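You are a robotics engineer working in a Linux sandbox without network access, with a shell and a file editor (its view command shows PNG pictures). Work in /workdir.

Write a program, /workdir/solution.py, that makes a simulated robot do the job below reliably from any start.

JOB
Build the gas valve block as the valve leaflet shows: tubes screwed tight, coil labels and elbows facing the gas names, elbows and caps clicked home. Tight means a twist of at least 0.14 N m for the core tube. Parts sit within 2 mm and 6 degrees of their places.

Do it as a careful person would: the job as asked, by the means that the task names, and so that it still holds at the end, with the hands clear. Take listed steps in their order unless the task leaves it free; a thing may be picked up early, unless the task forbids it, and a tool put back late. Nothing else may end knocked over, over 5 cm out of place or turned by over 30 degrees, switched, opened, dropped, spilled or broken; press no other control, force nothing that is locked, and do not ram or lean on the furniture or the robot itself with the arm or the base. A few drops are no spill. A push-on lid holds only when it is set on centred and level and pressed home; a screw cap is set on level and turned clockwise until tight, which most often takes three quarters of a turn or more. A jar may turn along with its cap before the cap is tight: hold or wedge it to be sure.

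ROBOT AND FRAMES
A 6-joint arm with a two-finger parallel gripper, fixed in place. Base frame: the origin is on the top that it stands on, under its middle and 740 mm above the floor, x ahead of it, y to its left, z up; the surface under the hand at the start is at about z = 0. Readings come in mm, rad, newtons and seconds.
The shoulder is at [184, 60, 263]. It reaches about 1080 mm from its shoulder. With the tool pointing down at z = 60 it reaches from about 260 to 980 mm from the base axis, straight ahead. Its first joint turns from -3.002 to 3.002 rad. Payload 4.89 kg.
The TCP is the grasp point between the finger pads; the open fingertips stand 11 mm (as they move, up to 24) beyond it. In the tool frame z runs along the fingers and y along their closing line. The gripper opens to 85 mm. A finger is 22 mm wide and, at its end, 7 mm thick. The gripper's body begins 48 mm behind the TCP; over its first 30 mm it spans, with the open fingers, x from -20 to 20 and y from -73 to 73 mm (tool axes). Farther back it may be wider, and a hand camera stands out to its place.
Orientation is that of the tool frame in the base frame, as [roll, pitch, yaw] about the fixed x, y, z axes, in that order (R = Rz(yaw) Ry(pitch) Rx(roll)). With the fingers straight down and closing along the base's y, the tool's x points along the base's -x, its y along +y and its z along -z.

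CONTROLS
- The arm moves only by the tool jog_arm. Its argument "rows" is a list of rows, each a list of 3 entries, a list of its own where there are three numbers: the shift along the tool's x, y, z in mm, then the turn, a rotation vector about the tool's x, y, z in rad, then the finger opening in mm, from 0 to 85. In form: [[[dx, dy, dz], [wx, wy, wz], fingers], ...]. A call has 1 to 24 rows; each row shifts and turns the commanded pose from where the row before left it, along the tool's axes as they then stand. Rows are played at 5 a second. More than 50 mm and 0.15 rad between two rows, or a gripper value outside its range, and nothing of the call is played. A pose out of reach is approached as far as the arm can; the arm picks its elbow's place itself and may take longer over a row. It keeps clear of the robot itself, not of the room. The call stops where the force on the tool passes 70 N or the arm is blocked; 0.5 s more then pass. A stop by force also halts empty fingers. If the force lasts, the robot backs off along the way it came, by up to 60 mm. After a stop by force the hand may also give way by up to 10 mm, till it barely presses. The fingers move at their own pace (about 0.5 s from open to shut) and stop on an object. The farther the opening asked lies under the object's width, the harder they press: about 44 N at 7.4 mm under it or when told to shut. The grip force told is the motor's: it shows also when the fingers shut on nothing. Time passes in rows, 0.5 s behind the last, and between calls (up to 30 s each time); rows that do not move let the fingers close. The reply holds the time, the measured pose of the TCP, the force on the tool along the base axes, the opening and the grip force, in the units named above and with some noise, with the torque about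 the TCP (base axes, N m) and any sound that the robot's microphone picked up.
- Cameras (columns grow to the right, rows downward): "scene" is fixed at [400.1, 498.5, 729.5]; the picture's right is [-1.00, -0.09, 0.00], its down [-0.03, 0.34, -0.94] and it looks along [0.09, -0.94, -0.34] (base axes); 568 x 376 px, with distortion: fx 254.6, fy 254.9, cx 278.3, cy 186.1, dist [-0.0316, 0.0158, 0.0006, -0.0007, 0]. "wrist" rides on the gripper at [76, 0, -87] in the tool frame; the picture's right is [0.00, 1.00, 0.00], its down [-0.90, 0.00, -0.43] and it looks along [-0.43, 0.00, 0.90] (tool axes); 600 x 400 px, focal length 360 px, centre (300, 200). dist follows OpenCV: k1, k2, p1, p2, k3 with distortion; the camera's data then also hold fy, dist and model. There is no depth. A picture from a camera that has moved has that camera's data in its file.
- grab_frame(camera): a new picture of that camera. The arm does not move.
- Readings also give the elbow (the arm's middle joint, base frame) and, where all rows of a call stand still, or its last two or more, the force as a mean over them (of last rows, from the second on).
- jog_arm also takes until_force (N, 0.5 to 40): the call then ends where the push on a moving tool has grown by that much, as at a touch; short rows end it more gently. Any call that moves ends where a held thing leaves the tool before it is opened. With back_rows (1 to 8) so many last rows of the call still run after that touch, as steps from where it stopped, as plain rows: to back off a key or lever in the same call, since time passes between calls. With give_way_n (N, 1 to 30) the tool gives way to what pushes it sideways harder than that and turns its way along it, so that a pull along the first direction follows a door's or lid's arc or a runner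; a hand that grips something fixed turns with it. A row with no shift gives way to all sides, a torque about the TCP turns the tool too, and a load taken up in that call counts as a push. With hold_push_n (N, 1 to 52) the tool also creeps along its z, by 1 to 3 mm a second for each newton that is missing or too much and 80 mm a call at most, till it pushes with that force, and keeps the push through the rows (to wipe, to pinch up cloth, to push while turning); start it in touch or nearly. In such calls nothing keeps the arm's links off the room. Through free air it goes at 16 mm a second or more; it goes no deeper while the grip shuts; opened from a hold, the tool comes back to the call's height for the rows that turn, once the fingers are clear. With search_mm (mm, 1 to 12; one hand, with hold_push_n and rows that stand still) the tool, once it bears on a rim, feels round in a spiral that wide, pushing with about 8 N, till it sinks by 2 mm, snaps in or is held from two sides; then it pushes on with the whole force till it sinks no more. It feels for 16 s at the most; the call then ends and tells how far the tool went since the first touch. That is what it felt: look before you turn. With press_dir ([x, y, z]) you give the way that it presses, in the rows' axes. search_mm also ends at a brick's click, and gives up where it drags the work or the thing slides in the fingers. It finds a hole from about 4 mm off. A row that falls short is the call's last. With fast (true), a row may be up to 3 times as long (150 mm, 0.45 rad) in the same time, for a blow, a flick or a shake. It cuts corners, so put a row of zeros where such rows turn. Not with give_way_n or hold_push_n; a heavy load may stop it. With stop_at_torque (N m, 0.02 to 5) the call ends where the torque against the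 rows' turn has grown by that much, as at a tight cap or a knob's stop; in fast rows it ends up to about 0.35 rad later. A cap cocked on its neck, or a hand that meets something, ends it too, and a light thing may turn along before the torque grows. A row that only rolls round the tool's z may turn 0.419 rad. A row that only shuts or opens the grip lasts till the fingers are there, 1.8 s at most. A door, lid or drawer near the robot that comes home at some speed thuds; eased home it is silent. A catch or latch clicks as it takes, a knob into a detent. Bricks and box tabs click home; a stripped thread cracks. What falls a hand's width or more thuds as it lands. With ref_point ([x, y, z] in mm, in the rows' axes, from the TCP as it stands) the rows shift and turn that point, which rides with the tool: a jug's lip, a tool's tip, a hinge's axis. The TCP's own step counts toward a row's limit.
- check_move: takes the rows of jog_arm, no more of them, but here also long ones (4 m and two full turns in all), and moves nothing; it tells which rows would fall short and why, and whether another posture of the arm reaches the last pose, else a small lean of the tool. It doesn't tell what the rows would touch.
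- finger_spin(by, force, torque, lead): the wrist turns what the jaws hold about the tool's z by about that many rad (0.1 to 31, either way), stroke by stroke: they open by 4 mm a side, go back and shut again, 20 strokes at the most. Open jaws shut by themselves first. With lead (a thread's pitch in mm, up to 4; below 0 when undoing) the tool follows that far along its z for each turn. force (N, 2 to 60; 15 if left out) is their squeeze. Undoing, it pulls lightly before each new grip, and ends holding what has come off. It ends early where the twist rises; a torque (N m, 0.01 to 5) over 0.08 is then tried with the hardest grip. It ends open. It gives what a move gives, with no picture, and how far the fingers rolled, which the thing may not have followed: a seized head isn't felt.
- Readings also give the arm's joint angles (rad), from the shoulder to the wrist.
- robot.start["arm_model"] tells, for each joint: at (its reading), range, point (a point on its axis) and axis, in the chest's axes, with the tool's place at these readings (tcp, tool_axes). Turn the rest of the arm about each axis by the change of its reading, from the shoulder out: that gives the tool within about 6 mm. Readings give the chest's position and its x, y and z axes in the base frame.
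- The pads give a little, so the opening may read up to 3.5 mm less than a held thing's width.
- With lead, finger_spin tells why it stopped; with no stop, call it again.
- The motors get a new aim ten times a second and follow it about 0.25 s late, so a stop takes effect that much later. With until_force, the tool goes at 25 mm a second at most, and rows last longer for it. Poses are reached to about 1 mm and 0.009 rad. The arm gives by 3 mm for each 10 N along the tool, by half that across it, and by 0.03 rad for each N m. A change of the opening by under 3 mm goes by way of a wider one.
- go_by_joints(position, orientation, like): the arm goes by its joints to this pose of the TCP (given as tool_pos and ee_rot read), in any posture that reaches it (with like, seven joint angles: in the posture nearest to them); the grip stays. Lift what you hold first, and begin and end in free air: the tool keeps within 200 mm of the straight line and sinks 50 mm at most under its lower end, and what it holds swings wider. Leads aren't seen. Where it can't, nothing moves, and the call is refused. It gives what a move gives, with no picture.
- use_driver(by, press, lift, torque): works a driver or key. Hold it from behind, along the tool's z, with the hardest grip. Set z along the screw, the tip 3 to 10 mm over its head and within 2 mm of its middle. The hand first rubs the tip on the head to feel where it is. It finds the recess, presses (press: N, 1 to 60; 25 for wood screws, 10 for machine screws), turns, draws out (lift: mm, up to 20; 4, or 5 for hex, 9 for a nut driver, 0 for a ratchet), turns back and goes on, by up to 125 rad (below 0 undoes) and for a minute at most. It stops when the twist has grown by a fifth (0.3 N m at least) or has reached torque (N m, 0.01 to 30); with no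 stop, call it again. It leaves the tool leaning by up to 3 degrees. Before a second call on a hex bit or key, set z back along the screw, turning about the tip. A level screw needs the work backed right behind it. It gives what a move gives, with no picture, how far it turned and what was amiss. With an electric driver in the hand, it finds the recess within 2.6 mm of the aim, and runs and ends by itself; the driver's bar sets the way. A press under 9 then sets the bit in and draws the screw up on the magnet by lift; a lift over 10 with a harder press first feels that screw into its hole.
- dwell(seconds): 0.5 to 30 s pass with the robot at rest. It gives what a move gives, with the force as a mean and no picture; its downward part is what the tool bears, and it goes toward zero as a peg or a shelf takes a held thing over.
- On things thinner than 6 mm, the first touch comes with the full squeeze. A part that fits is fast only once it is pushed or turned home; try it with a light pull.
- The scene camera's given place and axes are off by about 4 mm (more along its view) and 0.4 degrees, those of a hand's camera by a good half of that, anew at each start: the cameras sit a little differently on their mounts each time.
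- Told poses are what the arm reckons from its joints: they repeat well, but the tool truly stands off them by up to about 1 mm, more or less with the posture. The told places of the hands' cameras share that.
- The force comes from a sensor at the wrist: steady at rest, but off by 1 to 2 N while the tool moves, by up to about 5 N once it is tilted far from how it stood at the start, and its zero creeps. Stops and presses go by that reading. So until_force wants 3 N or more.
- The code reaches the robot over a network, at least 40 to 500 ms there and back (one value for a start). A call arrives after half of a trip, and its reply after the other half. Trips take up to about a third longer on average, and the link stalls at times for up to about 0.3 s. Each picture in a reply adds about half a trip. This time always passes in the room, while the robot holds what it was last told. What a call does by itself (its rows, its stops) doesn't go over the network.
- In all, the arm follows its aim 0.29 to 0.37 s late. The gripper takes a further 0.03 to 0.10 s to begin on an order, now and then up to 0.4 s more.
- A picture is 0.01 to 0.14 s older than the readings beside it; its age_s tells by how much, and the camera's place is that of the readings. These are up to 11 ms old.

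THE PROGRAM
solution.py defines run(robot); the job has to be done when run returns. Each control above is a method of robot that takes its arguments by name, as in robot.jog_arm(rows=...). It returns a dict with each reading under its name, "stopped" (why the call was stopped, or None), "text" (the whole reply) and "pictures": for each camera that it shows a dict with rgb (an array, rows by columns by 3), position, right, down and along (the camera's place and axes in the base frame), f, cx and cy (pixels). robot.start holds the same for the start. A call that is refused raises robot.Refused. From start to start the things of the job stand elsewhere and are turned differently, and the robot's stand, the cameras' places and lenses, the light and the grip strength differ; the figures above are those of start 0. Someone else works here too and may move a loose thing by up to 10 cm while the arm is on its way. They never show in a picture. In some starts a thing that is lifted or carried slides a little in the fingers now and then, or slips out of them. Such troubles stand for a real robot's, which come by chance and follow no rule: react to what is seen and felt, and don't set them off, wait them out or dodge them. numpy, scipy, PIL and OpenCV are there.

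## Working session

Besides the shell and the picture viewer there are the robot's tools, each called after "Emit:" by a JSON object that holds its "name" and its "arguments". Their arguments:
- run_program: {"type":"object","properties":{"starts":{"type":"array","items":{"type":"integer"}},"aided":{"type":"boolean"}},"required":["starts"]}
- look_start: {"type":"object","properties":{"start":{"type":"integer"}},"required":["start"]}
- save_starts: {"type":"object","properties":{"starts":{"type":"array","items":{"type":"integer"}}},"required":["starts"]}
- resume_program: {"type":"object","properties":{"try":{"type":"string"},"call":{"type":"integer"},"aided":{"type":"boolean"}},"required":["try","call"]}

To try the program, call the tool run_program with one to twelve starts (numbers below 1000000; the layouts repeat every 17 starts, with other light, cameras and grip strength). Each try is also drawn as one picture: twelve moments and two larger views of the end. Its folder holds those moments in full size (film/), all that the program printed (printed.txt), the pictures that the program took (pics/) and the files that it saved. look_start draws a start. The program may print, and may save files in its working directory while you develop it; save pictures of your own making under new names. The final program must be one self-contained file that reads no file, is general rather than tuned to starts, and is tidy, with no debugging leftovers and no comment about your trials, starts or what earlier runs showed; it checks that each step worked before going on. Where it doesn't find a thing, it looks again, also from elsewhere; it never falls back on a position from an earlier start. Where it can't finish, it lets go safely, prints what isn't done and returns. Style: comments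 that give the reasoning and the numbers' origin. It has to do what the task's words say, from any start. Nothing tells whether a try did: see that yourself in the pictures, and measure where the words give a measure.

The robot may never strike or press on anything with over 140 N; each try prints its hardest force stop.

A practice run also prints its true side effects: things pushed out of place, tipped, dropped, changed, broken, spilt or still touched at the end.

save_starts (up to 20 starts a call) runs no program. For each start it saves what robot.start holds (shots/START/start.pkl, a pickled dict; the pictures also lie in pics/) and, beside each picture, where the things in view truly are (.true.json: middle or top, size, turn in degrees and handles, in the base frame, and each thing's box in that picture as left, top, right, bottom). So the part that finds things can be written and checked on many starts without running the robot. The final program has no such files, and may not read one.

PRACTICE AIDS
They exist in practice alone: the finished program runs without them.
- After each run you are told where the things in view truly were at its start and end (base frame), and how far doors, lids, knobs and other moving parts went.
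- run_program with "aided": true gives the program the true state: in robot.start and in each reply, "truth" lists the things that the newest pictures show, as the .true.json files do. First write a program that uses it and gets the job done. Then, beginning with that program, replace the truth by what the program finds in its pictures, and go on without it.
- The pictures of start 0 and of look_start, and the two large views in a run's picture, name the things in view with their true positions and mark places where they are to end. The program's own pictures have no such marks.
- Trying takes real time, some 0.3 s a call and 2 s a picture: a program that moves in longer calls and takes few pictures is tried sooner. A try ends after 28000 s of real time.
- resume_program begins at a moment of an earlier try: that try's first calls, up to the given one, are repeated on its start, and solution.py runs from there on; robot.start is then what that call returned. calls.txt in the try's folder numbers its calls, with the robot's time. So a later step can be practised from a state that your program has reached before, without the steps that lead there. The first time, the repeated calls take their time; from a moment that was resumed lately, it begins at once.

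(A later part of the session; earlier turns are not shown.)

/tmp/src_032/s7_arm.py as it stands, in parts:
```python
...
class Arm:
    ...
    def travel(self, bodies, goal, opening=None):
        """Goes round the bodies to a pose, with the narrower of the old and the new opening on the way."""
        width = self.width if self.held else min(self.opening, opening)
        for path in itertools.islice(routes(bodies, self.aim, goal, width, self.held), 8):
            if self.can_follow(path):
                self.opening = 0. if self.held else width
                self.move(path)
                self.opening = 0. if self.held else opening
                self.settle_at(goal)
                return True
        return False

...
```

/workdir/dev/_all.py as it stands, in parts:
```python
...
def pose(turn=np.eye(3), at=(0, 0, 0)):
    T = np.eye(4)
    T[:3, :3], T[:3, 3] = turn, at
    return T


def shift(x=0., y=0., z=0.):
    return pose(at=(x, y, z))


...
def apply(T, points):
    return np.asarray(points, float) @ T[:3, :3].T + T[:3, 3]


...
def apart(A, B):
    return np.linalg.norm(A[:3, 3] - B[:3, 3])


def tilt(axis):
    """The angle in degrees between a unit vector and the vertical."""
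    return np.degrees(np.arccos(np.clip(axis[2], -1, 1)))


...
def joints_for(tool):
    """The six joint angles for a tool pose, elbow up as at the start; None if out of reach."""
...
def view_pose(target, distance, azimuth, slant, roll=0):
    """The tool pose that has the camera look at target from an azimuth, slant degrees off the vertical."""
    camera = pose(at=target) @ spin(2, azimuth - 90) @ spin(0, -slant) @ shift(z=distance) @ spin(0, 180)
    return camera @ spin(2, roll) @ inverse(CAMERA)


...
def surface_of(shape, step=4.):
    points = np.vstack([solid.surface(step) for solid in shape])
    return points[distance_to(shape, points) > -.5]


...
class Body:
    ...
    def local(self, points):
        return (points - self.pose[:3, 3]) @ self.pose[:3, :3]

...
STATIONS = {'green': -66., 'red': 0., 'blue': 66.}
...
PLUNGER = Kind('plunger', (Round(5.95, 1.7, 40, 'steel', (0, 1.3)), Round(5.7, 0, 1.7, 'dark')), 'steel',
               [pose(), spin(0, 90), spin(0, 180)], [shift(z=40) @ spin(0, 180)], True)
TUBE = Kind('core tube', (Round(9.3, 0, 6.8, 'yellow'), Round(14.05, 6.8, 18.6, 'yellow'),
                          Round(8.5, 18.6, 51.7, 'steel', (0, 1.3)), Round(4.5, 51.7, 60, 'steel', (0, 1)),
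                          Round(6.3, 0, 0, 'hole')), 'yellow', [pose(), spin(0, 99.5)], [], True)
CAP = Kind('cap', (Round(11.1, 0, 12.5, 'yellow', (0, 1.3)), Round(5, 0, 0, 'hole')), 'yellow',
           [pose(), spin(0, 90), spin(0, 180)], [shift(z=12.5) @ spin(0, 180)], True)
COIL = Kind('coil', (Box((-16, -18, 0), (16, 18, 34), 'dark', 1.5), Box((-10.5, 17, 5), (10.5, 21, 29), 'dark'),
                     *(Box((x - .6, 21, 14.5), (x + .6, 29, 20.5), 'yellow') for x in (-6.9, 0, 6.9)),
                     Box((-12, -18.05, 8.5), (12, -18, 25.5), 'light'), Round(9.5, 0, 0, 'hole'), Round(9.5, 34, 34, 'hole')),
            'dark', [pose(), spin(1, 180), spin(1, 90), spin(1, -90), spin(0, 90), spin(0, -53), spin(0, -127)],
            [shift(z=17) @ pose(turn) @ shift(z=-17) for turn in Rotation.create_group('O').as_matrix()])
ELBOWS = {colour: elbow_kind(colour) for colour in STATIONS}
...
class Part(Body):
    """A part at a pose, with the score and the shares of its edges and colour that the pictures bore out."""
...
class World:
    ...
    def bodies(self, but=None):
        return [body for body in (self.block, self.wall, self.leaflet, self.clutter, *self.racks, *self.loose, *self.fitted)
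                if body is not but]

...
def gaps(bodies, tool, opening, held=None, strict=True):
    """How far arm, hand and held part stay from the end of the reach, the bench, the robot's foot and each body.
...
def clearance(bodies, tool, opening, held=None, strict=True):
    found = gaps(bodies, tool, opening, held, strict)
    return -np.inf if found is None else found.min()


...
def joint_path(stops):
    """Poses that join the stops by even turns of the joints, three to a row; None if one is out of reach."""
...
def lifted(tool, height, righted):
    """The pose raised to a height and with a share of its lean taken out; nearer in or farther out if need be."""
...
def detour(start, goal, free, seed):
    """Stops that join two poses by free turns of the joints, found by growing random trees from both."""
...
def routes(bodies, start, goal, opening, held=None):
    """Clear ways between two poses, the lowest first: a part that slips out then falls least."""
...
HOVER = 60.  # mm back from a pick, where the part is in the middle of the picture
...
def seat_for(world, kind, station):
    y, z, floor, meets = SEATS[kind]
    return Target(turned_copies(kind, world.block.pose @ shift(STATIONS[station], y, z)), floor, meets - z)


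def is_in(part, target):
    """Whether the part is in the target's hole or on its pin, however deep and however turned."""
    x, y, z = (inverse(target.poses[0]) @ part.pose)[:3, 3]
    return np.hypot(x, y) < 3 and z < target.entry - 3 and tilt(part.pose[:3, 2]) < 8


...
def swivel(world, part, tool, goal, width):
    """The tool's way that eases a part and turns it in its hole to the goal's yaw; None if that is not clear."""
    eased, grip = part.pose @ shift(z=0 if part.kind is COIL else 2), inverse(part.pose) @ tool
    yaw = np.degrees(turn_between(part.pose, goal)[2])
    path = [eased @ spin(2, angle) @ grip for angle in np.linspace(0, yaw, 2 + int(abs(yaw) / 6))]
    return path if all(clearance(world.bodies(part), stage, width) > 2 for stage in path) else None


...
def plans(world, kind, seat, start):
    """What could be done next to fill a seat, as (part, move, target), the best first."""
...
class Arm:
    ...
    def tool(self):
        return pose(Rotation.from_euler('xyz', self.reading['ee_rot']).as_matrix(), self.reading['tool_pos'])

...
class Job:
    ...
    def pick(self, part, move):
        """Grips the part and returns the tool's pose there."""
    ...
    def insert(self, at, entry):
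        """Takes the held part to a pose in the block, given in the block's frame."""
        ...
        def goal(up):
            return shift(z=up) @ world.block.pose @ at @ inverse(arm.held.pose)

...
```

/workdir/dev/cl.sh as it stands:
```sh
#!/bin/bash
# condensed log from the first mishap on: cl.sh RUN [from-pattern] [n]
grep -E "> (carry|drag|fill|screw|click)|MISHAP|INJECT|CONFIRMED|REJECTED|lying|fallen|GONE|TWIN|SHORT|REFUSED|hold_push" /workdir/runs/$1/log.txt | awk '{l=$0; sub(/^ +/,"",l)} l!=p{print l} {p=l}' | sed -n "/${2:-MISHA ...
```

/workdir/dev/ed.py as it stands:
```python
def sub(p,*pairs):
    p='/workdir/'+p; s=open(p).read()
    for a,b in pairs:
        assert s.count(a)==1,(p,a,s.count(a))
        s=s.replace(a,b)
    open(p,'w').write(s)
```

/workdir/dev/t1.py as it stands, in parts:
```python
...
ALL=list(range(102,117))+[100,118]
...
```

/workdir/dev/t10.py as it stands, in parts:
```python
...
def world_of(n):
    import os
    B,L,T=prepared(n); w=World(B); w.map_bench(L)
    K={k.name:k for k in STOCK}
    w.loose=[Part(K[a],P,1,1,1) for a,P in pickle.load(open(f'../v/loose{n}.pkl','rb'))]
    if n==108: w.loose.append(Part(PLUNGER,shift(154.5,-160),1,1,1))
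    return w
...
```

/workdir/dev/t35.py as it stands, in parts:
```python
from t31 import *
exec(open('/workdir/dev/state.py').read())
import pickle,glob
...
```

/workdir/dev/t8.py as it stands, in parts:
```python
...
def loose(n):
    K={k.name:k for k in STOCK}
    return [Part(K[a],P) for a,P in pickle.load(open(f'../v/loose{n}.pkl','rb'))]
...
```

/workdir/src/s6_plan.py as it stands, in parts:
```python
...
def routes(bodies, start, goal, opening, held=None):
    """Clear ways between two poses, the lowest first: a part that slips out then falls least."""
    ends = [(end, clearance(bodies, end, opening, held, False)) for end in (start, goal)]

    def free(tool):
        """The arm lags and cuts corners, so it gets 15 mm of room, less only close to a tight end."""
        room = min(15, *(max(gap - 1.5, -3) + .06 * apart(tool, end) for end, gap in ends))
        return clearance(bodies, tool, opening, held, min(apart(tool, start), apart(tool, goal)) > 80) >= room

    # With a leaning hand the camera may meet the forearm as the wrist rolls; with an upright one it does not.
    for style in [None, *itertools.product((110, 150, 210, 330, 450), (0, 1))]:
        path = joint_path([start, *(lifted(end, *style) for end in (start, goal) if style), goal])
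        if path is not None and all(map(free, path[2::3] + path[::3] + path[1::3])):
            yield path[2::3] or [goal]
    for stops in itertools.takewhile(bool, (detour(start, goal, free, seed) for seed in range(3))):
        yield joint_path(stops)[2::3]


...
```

```bash
cd /workdir; grep -h "INJECT" runs/0{2,3}*/printed.txt | awk '{gsub(/[\[\]]/," "); print $NF, $2, $3}' | sort -rn | head -14; grep -H INJECT runs/032_start184/printed.txt; grep -lE "MISHAP the part slipped" runs/*/log.txt | while read f; do a=$(grep -c "MISHAP the part slipped" $f); b=$(grep -c INJECT $f); echo $f $a $b; done | awk '$3==0' | head -20; cat dev/t10.py
```

```text
286.8 cap 132.6
175.6 core tube
175.3 core tube
173.8 core tube
171. core tube
168.6 core tube
167. red elbow
154.2 core tube
138.4 core tube
130.3 cap 80.4
130. red elbow
129.7 blue elbow
128.3 core tube
125.6 blue elbow
runs/032_start184/printed.txt:INJECT plunger [-40.9  52.   62.1]
runs/032_start184/printed.txt:INJECT plunger [-65.4  19.8  57.5]
runs/032_start184/printed.txt:INJECT core tube [-313.9 -129.1  128.3]
runs/032_start184/printed.txt:INJECT core tube [-198.1  -67.3  171. ]
runs/032_start184/printed.txt:INJECT core tube [-126.8  -18.5  168.6]
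runs/015_start119/log.txt 2 0
runs/015_start126/log.txt 2 0
runs/016_start130/log.txt 2 0
runs/016_start135/log.txt 2 0
runs/020_start145/log.txt 1 0
runs/020_start147/log.txt 1 0
runs/020_start150/log.txt 2 0
runs/020_start152/log.txt 2 0
runs/020_start157/log.txt 2 0
runs/020_start159/log.txt 4 0
from t1 import *
np.set_printoptions(legacy='1.25')
def world_of(n):
    import os
    B,L,T=prepared(n); w=World(B); w.map_bench(L)
    K={k.name:k for k in STOCK}
    w.loose=[Part(K[a],P,1,1,1) for a,P in pickle.load(open(f'../v/loose{n}.pkl','rb'))]
    if n==108: w.loose.append(Part(PLUNGER,shift(154.5,-160),1,1,1))
    return w
if __name__=='__main__':
  for n in map(int,sys.argv[1:]):
    w=world_of(n); now=w.block.pose@view_pose((0,0,43),300,-90,25); out=[]; t0=time.time()
    for kinds in ([PLUNGER]*3,[TUBE]*3,list(ELBOWS.values()),[COIL]*3,[CAP]*3):
        for kind,st in zip(kinds,STATIONS):
          seat=seat_for(w,kind,st)
          for k in range(4):
            o=next(plans(w,kind,seat,now),None)
            if not o:
                p=[p for p in w.loose if p.kind is kind][0]; out.append(f'\n   NONE {kind.name} tilt {tilt(p.pose[:3,2]):.0f} {p.middle.round()} {apply(inverse(w.block.pose),p.middle).round()}\n'); break
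            p,m,tg=o
            r1=next(routes(w.bodies(),now,m.pick@shift(z=-HOVER),m.opening),None)
            held=Part(p.kind,m.held); now=shift(z=tg.entry+15)@m.place
            sw=is_in(p,seat) and swivel(w,p,m.pick,seat.poses[0],m.width)
            r2=sw or next(routes(w.bodies(p),m.way_out[-1]@m.pick,now,m.width,held),None); now=m.place@shift(z=-HOVER)
            p.pose=m.place@held.pose
            tag='' if tg is seat else f' PORT{np.degrees(turn_between(seat.poses[0],p.pose)[2]):.0f}' if tg.entry else ' BENCH'
            if m.cost>3.5 or tag or not(r1 and r2) or k: out.append(f"{p.kind.name[:4]}{tag} {m.cost:.1f} w{m.width:.0f}+{m.opening-m.width:.0f} l{tilt(-m.pick[:3,2]):.0f}/{tilt(-m.place[:3,2]):.0f}{' sw' if sw else ''}{' aside' if m.way_out[0][2,3]<20 else ''}{'' if r1 else ' NOROUTE1'}{'' if r2 else ' NOROUTE2'} |")
            if tg is seat: break
          w.loose.remove(p); w.fitted.append(Part(kind,seat.poses[0]@shift(z=-3*(kind is TUBE))))
    print(n,round(time.time()-t0),'s',*out,flush=True)
```

```bash
cd /workdir; grep -nE -B3 -A3 "INJECT" runs/033_start185/log.txt | cut -c1-190 | sed -n '15,45p'; bash dev/cl.sh 033_start198 "fill red elbow" 14; bash dev/cl.sh 033_start188 "fill coil red" 8; grep -nE -B8 "not between the fingers" runs/033_start188/log.txt | cut -c1-190 | head -14
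```

```text
189-        ! MISHAP the part slipped out
--
424-      #303 t592 jog 6  -> [-281.4 -148.6  100.2] F[-0.6  0.  -1.7] w17.3  
425-      > insert [ 581.  -287.9   40. ] 27
426-        #304 t595 jog 9  -> [-118.3   -4.2  220.7] F[-1.1 -0.1 -1.3] w17.3  
427:        INJECT core tube [-118.7   -4.   175.3] 9/14
428-        #305 t596 jog 2  -> [-118.3   -4.2  220.6] F[-0.6  0.2 -0.4] w25.2  thud
429-        #306 t598 jog 2  -> [-118.3   -4.2  220.6] F[-0.7  0.1 -0.4] w0.0  
430-        ! MISHAP the part slipped out
--
496-      #354 t669 jog 6  -> [-373.  -102.9  102.7] F[-2.1  0.9 -2. ] w16.7  
497-      > insert [ 580.6 -288.9   40. ] 27
498-        #355 t672 jog 10  -> [-169.7   11.1  221.3] F[-2.6  0.9 -1.6] w16.7  
499:        INJECT core tube [-173.7   16.6  173.8] 10/16
500-        #356 t674 jog 2  -> [-169.8   11.   221.3] F[-2.7  0.8 -0.5] w25.2  
501-        #357 t676 jog 2  -> [-169.8   11.   221.2] F[-2.7  0.7 -0.4] w0.0  
502-        ! MISHAP the part slipped out
--
663-      #470 t978 jog 6  -> [ 203.6 -168.4   83.9] F[ 0.3 -0.8 -1.2] w17.3  
664-      > insert [ 580.6 -222.1   40. ] 27
665-        #471 t980 jog 2  -> [ 199.4 -166.   167. ] F[ 0.4 -0.6 -1.7] w17.3  
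666:        INJECT core tube [ 223.8 -205.4  154.2] 2/19
667-        #472 t981 jog 2  -> [ 199.4 -166.   167. ] F[ 0.3 -0.8 -0.2] w25.2  
668-        #473 t983 jog 2  -> [ 199.4 -166.   167. ] F[ 0.4 -0.5 -0.4] w0.0  
669-        ! MISHAP the part slipped out
> fill red elbow red
> carry <blue elbow [-294.2  170.5   19.6] t33> <move c9.8 w32 o48 lean 29/30> <target [-102.1 -201.2   20.7]> False
! MISHAP the part is not between the fingers
> carry <blue elbow [-292.7  171.3   19.7] t32> <move c10.1 w16 o32 lean 38/41> <target [-102.1 -201.2   20.7]> False
> carry <red elbow [-254.4  202.1    7.9] t90> <move c11.1 w32 o40 lean 30/30> <target [-223.4 -200.6    8. ]> False
> carry <red elbow [-223.3 -201.3    7.9] t90> <move c14.9 w32 o48 lean 60/30> <target [  0. -22.  53.]> True
! MISHAP the part slipped out
lying red elbow 7 cpu 0: <red elbow [-299.3 -312.9    7.9] t90> e0.71 c0.83 [err [0.8 1.3 0.2] tilt 90/90 yaw -2]
CONFIRMED <red elbow [-299.  -312.6    7.9] t90> e0.72 c0.76 [err [1.7 0.7 0.2] tilt 90/90 yaw 2]
> carry <red elbow [-299.  -312.6    7.9] t90> <move c4.5 w16 o32 lean 15/15> <target [-220.  -200.6    8. ]> False
INJECT red elbow [-219.4 -200.6   33.1] 7/7
! MISHAP the part slipped out
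lying red elbow 7 cpu 1: <red elbow [-220.4 -201.4    7.9] t90> e0.74 c0.77 [err [0.7 0.9 0.2] tilt 90/90 yaw -1]
CONFIRMED <red elbow [-220.5 -201.3    7.9] t90> e0.76 c0.80 [err [0.8 0.9 0.2] tilt 90/90 yaw -1]
> fill coil red
> carry <coil [ 125.8 -163.8   -0. ] t0> <move c3.5 w32 o48 lean 0/0> <target [ 0. 20. 55.]> True
! MISHAP the part is not between the fingers
recheck <coil [ 121.7 -166.    -0. ] t0> moved 2.6 e-0.00 c0.00 [err [ 37.1 -51.    0. ] tilt 0/0 yaw -0] GONE
lying coil 7 cpu 1: <coil [  71.6 -203.8   -0. ] t0> e0.78 c0.79 [err [-0.7 -1.   0. ] tilt 0/0 yaw 0]
CONFIRMED <coil [  71.5 -203.9   -0. ] t0> e0.75 c0.81 [err [-0.9 -0.9  0. ] tilt 0/0 yaw 1]
> carry <coil [  71.5 -203.9   -0. ] t0> <move c3.2 w32 o48 lean 0/0> <target [-0. 20. 55.]> True
> fill coil blue
852-          #526 t1039 jog 3  -> [ 125.5 -165.   100. ] F[0.3 0.2 0.2] w48.4  
853-          #527 grab wrist
854-          recheck <coil [ 125. -164.   -0.] t0> moved 0.8 e0.70 c0.85 [err [-0.9  0.5  0. ] tilt 0/0 yaw -0] 
855-          #528 t1040 jog 3  -> [ 123.  -166.2  101.1] F[ 0.5 -0.4  0.3] w48.4  
856-          = [ 124.1 -165.8   40.5] 
857-        #529 t1043 jog 3 {'until_force': 6.0} -> [ 123.3 -166.1   41.3] F[0.  0.2 0.7] w48.4  
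858-        #530 t1045 jog 2  -> [ 123.3 -166.1   41.3] F[-0.2  0.1  0.9] w0.0  
859-        #531 t1046 jog 2  -> [ 123.3 -166.2   41.3] F[-0.1  0.4  0.9] w48.4  
860:        ! MISHAP the part is not between the fingers
861:      ! MISHAP the part is not between the fingers
```

```bash
cd /workdir; ls runs/033_start185; export OMP_NUM_THREADS=1; cd dev; cat > t42.py <<'EOF'
from t10 import *
import collections
# how high are the parts carried?
H=collections.defaultdict(list)
for n in ALL[int(sys.argv[1])::2]:
    w=world_of(n); now=w.block.pose@view_pose((0,0,43),300,-90,25); out=[]; t0=time.time()
    for kinds in ([PLUNGER]*3,[TUBE]*3,list(ELBOWS.values()),[COIL]*3,[CAP]*3):
        for kind,st in zip(kinds,STATIONS):
          seat=seat_for(w,kind,st)
          for k in range(4):
            p,m,tg=next(plans(w,kind,seat,now))
            held=Part(p.kind,m.held); now=shift(z=tg.entry+15)@m.place
            sw=is_in(p,seat) and swivel(w,p,m.pick,seat.poses[0],m.width)
            r2=sw or next(routes(w.bodies(p),m.way_out[-1]@m.pick,now,m.width,held)); now=m.place@shift(z=-HOVER)
            h=max(apply(t@held.pose,surface_of(p.kind.shape))[:,2].min() for t in r2); H[p.kind.name.split()[-1]].append(round(h))
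            if h>140: out.append(f'{p.kind.name[:4]} {st} {h:.0f} l{tilt(-m.pick[:3,2]):.0f}/{tilt(-m.place[:3,2]):.0f} |')
            p.pose=m.place@held.pose
            if tg is seat: break
          w.loose.remove(p); w.fitted.append(Part(kind,seat.poses[0]@shift(z=-3*(kind is TUBE))))
    print(n,round(time.time()-t0),'s',*out,flush=True)
for k,v in H.items(): print(k,sorted(v))
EOF
python t42.py 0 > /tmp/a0 & python t42.py 1 > /tmp/a1; wait; cat /tmp/a0 /tmp/a1
```

```text
calls.txt
film
film.png
fr
log.txt
pics
printed.txt
solution.py
st
102 46 s core blue 304 l55/45 | blue blue 173 l45/45 | coil blue 170 l30/30 |
104 28 s core red 172 l0/0 | core blue 182 l0/0 | blue blue 170 l8/45 | coil blue 170 l0/0 |
106 28 s core blue 187 l15/15 |
108 32 s
110 32 s core red 179 l0/0 | red  red 179 l30/60 |
112 34 s
114 41 s core blue 181 l15/15 | blue blue 168 l7/30 |
116 46 s core red 172 l15/15 | core blue 178 l30/30 | coil green 170 l0/0 |
118 25 s gree green 304 l30/60 | coil green 170 l0/0 | coil blue 170 l30/30 |
plunger [58, 62, 63, 63, 64, 66, 66, 66, 66, 66, 66, 66, 66, 66, 66, 66, 66, 66, 69, 106, 108, 108, 110, 120, 123, 123, 125]
tube [82, 82, 82, 94, 104, 104, 104, 104, 105, 105, 105, 105, 105, 105, 109, 109, 114, 114, 117, 172, 172, 178, 179, 181, 182, 187, 304]
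elbow [15, 15, 15, 15, 15, 15, 35, 35, 35, 35, 35, 35, 35, 35, 35, 41, 43, 63, 78, 78, 79, 80, 81, 82, 82, 84, 86, 87, 87, 87, 87, 87, 87, 89, 95, 106, 108, 108, 111, 117, 119, 119, 120, 121, 121, 122, 123, 123, 123, 126, 131, 138, 168, 170, 173, 179, 304]
coil [112, 112, 112, 112, 112, 112, 113, 113, 113, 114, 114, 114, 116, 116, 119, 120, 120, 120, 121, 125, 127, 128, 170, 170, 170, 170, 170]
cap [112, 112, 112, 112, 112, 112, 112, 113, 113, 114, 115, 115, 122, 122, 122, 122, 122, 124, 124, 125, 125, 126, 126, 127, 129, 132, 136]
103 41 s coil blue 170 l0/0 |
105 28 s core blue 187 l0/0 | gree green 180 l30/60 | red  red 155 l0/0 | red  red 183 l45/45 | coil red 170 l0/0 | cap red 319 l0/0 |
107 31 s core red 173 l0/0 | red  red 181 l30/60 | coil green 169 l0/0 |
109 29 s core red 170 l0/0 | blue blue 166 l22/15 |
111 34 s coil green 167 l0/0 |
113 44 s core blue 173 l0/0 |
115 23 s core red 163 l0/0 | red  red 186 l60/30 | blue blue 202 l7/30 | coil red 167 l0/0 |
100 34 s core red 177 l0/0 | core blue 181 l30/30 | red  red 183 l45/45 |
plunger [58, 58, 60, 62, 62, 63, 63, 64, 64, 66, 66, 66, 66, 66, 67, 104, 107, 111, 114, 115, 117, 121, 126, 130]
tube [82, 82, 104, 104, 104, 104, 104, 104, 105, 106, 106, 113, 115, 118, 126, 126, 127, 163, 170, 173, 173, 177, 181, 187]
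elbow [35, 35, 35, 35, 35, 35, 35, 35, 40, 48, 66, 67, 80, 81, 81, 82, 82, 82, 83, 87, 99, 103, 106, 107, 107, 107, 114, 120, 121, 122, 122, 123, 126, 127, 155, 166, 180, 181, 183, 183, 186, 202]
coil [112, 112, 112, 112, 113, 114, 114, 114, 114, 116, 116, 116, 116, 117, 117, 121, 121, 127, 134, 167, 167, 169, 170, 170]
cap [112, 112, 112, 112, 113, 113, 115, 116, 122, 122, 122, 123, 123, 124, 124, 124, 126, 128, 129, 130, 130, 131, 133, 319]
```

```bash
cd /workdir; export OMP_NUM_THREADS=1; cat > /tmp/e3.py <<'EOF'
import sys; sys.path.insert(0,'/workdir/dev')
from ed import sub
sub('src/s6_plan.py',
("""    # With a leaning hand the camera may meet the forearm as the wrist rolls; with an upright one it does not.
    for style in [None, *itertools.product((110, 150, 210, 330, 450), (0, 1))]:
""","""    # With a leaning hand the camera may meet the forearm as the wrist rolls; with an upright one it does not.
    heights = (*range(110, 200, 12), 220, 260) if held else (110, 150, 210)
    for style in [None, *itertools.product((*heights, 330, 450), (0, 1))]:
"""))
sub('src/s7_arm.py',
("for path in itertools.islice(routes(bodies, self.aim, goal, width, self.held), 8):","for path in routes(bodies, self.aim, goal, width, self.held):"))
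EOF
python /tmp/e3.py; cd dev; python t42.py 0 > /tmp/a0 & python t42.py 1 > /tmp/a1; wait; cat /tmp/a0 /tmp/a1
```

```text
102 45 s core blue 234 l55/45 |
104 26 s
106 27 s
108 32 s
110 26 s red  red 151 l30/60 |
112 29 s
114 38 s
116 48 s
118 27 s gree green 304 l30/60 |
plunger [58, 62, 63, 63, 64, 66, 66, 66, 66, 66, 66, 66, 66, 66, 66, 66, 66, 66, 69, 78, 79, 88, 88, 90, 92, 92, 105]
tube [82, 82, 82, 82, 82, 82, 82, 82, 82, 82, 82, 88, 88, 94, 105, 109, 110, 112, 116, 117, 118, 118, 118, 123, 125, 126, 234]
elbow [15, 15, 15, 15, 15, 15, 35, 35, 35, 35, 35, 35, 35, 35, 35, 41, 43, 63, 78, 78, 79, 79, 80, 81, 82, 82, 84, 86, 87, 87, 87, 87, 87, 87, 89, 92, 93, 94, 95, 95, 104, 104, 107, 113, 114, 115, 115, 117, 118, 119, 119, 122, 130, 131, 132, 151, 304]
coil [112, 112, 112, 112, 112, 112, 112, 112, 113, 113, 114, 114, 114, 114, 115, 117, 118, 118, 118, 118, 118, 118, 118, 118, 118, 119, 120]
cap [112, 112, 112, 112, 112, 112, 112, 112, 112, 112, 112, 112, 112, 112, 112, 112, 112, 113, 113, 113, 113, 114, 114, 115, 115, 117, 121]
103 40 s
105 27 s red  red 155 l45/45 | cap red 319 l0/0 |
107 30 s red  red 165 l30/60 |
109 29 s
111 28 s
113 39 s
115 21 s red  red 146 l60/30 |
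100 34 s red  red 143 l45/45 |
plunger [58, 58, 60, 62, 62, 63, 63, 64, 64, 66, 66, 66, 66, 66, 67, 78, 86, 93, 93, 95, 97, 97, 99, 100]
tube [82, 82, 82, 82, 82, 82, 82, 88, 88, 88, 89, 97, 106, 106, 109, 116, 116, 118, 120, 121, 122, 124, 128, 128]
elbow [35, 35, 35, 35, 35, 35, 35, 35, 40, 48, 66, 67, 78, 79, 80, 81, 81, 82, 82, 82, 82, 83, 87, 99, 102, 104, 105, 105, 106, 107, 110, 114, 116, 118, 121, 122, 128, 129, 143, 146, 155, 165]
coil [112, 112, 112, 112, 112, 113, 113, 113, 113, 113, 114, 114, 114, 114, 114, 115, 115, 115, 115, 115, 117, 118, 118, 119]
cap [112, 112, 112, 112, 112, 112, 112, 112, 112, 112, 112, 112, 112, 112, 112, 112, 112, 113, 113, 113, 113, 115, 116, 319]
```

```bash
cd /workdir/dev; export OMP_NUM_THREADS=1; cat > t43.py <<'EOF'
from t10 import *
for n in map(int,sys.argv[1:]):
    w=world_of(n); now=w.block.pose@view_pose((0,0,43),300,-90,25)
    for kinds in ([PLUNGER]*3,[TUBE]*3,list(ELBOWS.values()),[COIL]*3,[CAP]*3):
        for kind,st in zip(kinds,STATIONS):
          seat=seat_for(w,kind,st)
          for k in range(4):
            p,m,tg=next(plans(w,kind,seat,now))
            held=Part(p.kind,m.held); goal=shift(z=tg.entry+15)@m.place; a=m.way_out[-1]@m.pick; B=w.bodies(p)
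            sw=is_in(p,seat) and swivel(w,p,m.pick,seat.poses[0],m.width)
            top=lambda r:max(apply(t@held.pose,surface_of(p.kind.shape))[:,2].min() for t in r)
            r2=sw or next(routes(B,a,goal,m.width,held)); now=m.place@shift(z=-HOVER)
            if top(r2)>160:
                print(n,p.kind.name,st,round(top(r2)),a[:3,3],goal[:3,3],w.block.local(p.middle),joints_for(a),joints_for(goal))
                ends=[(e,clearance(B,e,m.width,held,False)) for e in (a,goal)]
                def free(tool):
                    room = min(15, *(max(gap - 1.5, -3) + .06 * apart(tool, end) for end, gap in ends))
                    return tool[2,3]<200 and clearance(B, tool, m.width, held, min(apart(tool, a), apart(tool, goal)) > 80) >= room
                path=joint_path([a,lifted(a,180,0),lifted(goal,180,0),goal])
                print('  ',[('self' if gaps(B,t,m.width,held) is None else int(gaps(B,t,m.width,held).argmin())) for t in path if not free(t)], len(path))
                t=time.time(); d=detour(a,goal,free,0); print('   detour',d and (len(d),round(top(joint_path(d))),len(joint_path(d))//3),f'{time.time()-t:.0f}s',flush=True)
            p.pose=m.place@held.pose
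            if tg is seat: break
          w.loose.remove(p); w.fitted.append(Part(kind,seat.poses[0]@shift(z=-3*(kind is TUBE))))
EOF
python t43.py 102 118 > /tmp/a0 & python t43.py 105 107 > /tmp/a1; wait; cat /tmp/a0 /tmp/a1
```

```text
102 core tube blue 234 [ 712.49 -115.35   81.45] [ 415.98 -313.83  131.04] [-214.89 -152.25   11.9 ] [-0.08  0.88  1.72  2.81  2.5  -1.84] [-1.42  0.29  2.43  2.61  0.79 -1.72]
   [21, 21, 21, 21, 21, 21, 21, 22, 22, 22, 22, 22, 22, 22, 22, 22, 22, 22, 22, 22, 22] 69
   detour (4, 150, 24) 1s
118 green elbow green 304 [ 559.03 -673.75   86.26] [ 300.37 -571.39   96.71] [-319.57 -132.59   16.28] [-0.95  1.08  0.94  2.08  2.09  1.47] [-1.06  0.86  1.9   3.21  2.55 -2.09]
   ['self', 'self', 'self', 'self', 'self', 'self', 'self', 'self', 'self', 'self', 'self', 'self', 'self', 'self', 'self', 'self', 'self', 'self'] 87
   detour (3, 163, 25) 1s
105 cap red 319 [ 208.2  -440.32   82.75] [ 550.69 -259.24  139.76] [342.28 201.48   6.23] [-1.54  0.35  2.26  2.61  1.57  0.98] [-0.73  0.38  1.96  2.35  1.57  1.1 ]
   [5, 5] 42
   detour (5, 166, 20) 1s
107 red elbow red 165 [631.66  61.05  84.41] [591.06 245.02  93.36] [ 91.76 109.94   8.  ] [-0.35  0.52  2.12  2.72  1.05  1.73] [0.31 0.92 2.24 4.19 1.84 0.16]
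   [20, 20, 20, 20, 20, 20, 20, 20, 20] 75
   detour (3, 173, 39) 1s
```

```bash
cd /workdir; grep -n "heights = " src/s6_plan.py; grep -n "for path in" src/s7_arm.py; awk 'length>120{print FILENAME":"FNR": "$0}' src/*.py; which pyflakes pycodestyle flake8 ruff 2>/dev/null
```

```text
138:    heights = (*range(110, 200, 12), 220, 260) if held else (110, 150, 210)
89:        for path in routes(bodies, self.aim, goal, width, self.held):
src/s3_things.py:15: RACK_HOLES = tuple(Round(radius, 19, 19, at=(x, y, 0)) for x in (-54, 0, 54) for radius, y in ((6.5, -60), (10, 0), (4.5, 60)))
src/s3_things.py:58:                      Box((-12, -18.05, 8.5), (12, -18, 25.5), 'light'), Round(9.5, 0, 0, 'hole'), Round(9.5, 34, 34, 'hole')),
src/s4_vision.py:73:         self.clear = ~self.silhouette(finger_shape(round(opening)), tool, 0.) & ~self.silhouette(STAND.shape, pose(), 2.)
src/s4_vision.py:81:         red, green, blue = ramp(a - .3 * np.abs(b), .12, .3), ramp(np.minimum(-a - .6 * b, -a), .15, .4), ramp(b, .38, .55)
src/s4_vision.py:135:         weights = peak / (peak + FAINT_EDGE ** 2) * self.clear.ravel()[self.index(pixels)] / (1 + (offsets / reach) ** 2)
src/s4_vision.py:222:             shown, count = look.maps[colour].take(own, mode='clip').sum(1) / FULL, look.counted.take(own, mode='clip').sum(1)
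src/s4_vision.py:285:         if side * unit(apply(inverse(at), look.eye) - z * UP)[2] > .3 and sample(look.shown('yellow'), face).mean() > .7:
src/s5_world.py:36:     peaks = (response == ndimage.maximum_filter(response, int(6 * size))) & (response > (.15 if kind is PLUNGER else .35))
src/s5_world.py:66:         return [body for body in (self.block, self.wall, self.leaflet, self.clutter, *self.racks, *self.loose, *self.fitted)
src/s5_world.py:141:         """The best of all the ways in which a part of this kind could lie on a level top, within reach (mm) of a ray."""
src/s5_world.py:193:             # Where a part has gone, a fit finds a fifth of its edges at the most. Steel on the grey block shows few more.
src/s5_world.py:223:         return (self.lacking(part.kind) > 0 and sunk < .55 and skin[:, 2].min() > -4 and self.clutter.distance(skin).max() > 0
src/s5_world.py:268:         found = [self.search_freely(kind, point, looks) for point in itertools.islice(shown, 12 if kind.is_round else 4)]
src/s5_world.py:270:         return sorted((part for part in found if part.borne_out(.45) and self.is_new(part) and self.showing(part.middle, looks)),
src/s6_plan.py:85:         rows = 8 * max(max(apart(u, v) / 46, np.linalg.norm(turn_between(u, v)) / .138) for u, v in zip(probe, probe[1:]))
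src/s6_plan.py:122:                 skipped = next((i for i in range(len(rest) - 1, 0, -1) if np.allclose(advance(stops[-1], rest[i]), rest[i])), 0)
src/s6_plan.py:180:         return [(pose(), 17, faces(0, 0, 19, 50), 0), (pose(), 28.1, faces(0, 0, 7, 18), 0), (*by_the_ends(0, 60, 4.1), 3)]
src/s6_plan.py:187:     return [(spin(2, 90), 16, faces(-7, 7, -9, 7), 0), (shift(y=-8.25), 32.5, hose[np.linalg.norm(hose, axis=1) < 7.3], 1),
src/s6_plan.py:196:     for group, ((frame, width, bearing, extra), angle) in enumerate(itertools.product(holds_on(kind), range(0, 360, 15))):
src/s6_plan.py:213:                 cost = extra + 10 / spread + (5 / overlap) ** 2 + .15 * abs(centre[0] - x) + .03 * np.linalg.norm(centre - middle)
src/s6_plan.py:249:                                                                      for back in (0, 14, 30, 45, HOVER)]), width + spare)
src/s6_plan.py:255:                     and all(clearance([], stage, width, held) > 3 for a, b in zip(stages, stages[1:]) for stage in line(a, b, 12))
src/s6_plan.py:262:     return crowding(bodies, [(tool, width + LET_GO), *((shift(z=up) @ tool, width) for up in (0, entry / 2, entry + 15)),
src/s6_plan.py:353:         moves = [move if swivel(world, part, move.pick, seat.poses[0], move.width) else move._replace(cost=move.cost + 5)
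src/s6_plan.py:407:         return Target([at @ spin(2, turn) for at in poses for turn in range(0, 360, 45 if part.kind.is_round else 360)], 0., 0.)
src/s6_plan.py:410:     for rest, up in itertools.product(sorted(part.kind.rests, key=lambda rest: -rest[2, 2]), (0, 9) if part.kind is CAP else (0,)):
src/s6_plan.py:428:     """The best pose that has the fingers straight down and their tips at a height over a part's origin; None if none."""
src/s6_plan.py:438:     parts = sorted((part for part in world.loose if part.kind is kind), key=lambda part: apart(part.pose, seat.poses[0]))
src/s8_job.py:94:         for more in (list, *[self.survey] * (not surveyed), lambda: self.blind_spots(looks), lambda: self.survey(300, 25)):
src/s8_job.py:438:             if not (there and sits_right(part, seat) and (kind is not TUBE or (part.pose - seat.poses[0])[2, 3] < -THREAD / 2)):
src/s8_job.py:468:     left = [f'{kind.name} ({station})' for stage in STAGES for kind, station in stage if (kind, station) not in job.done]
```

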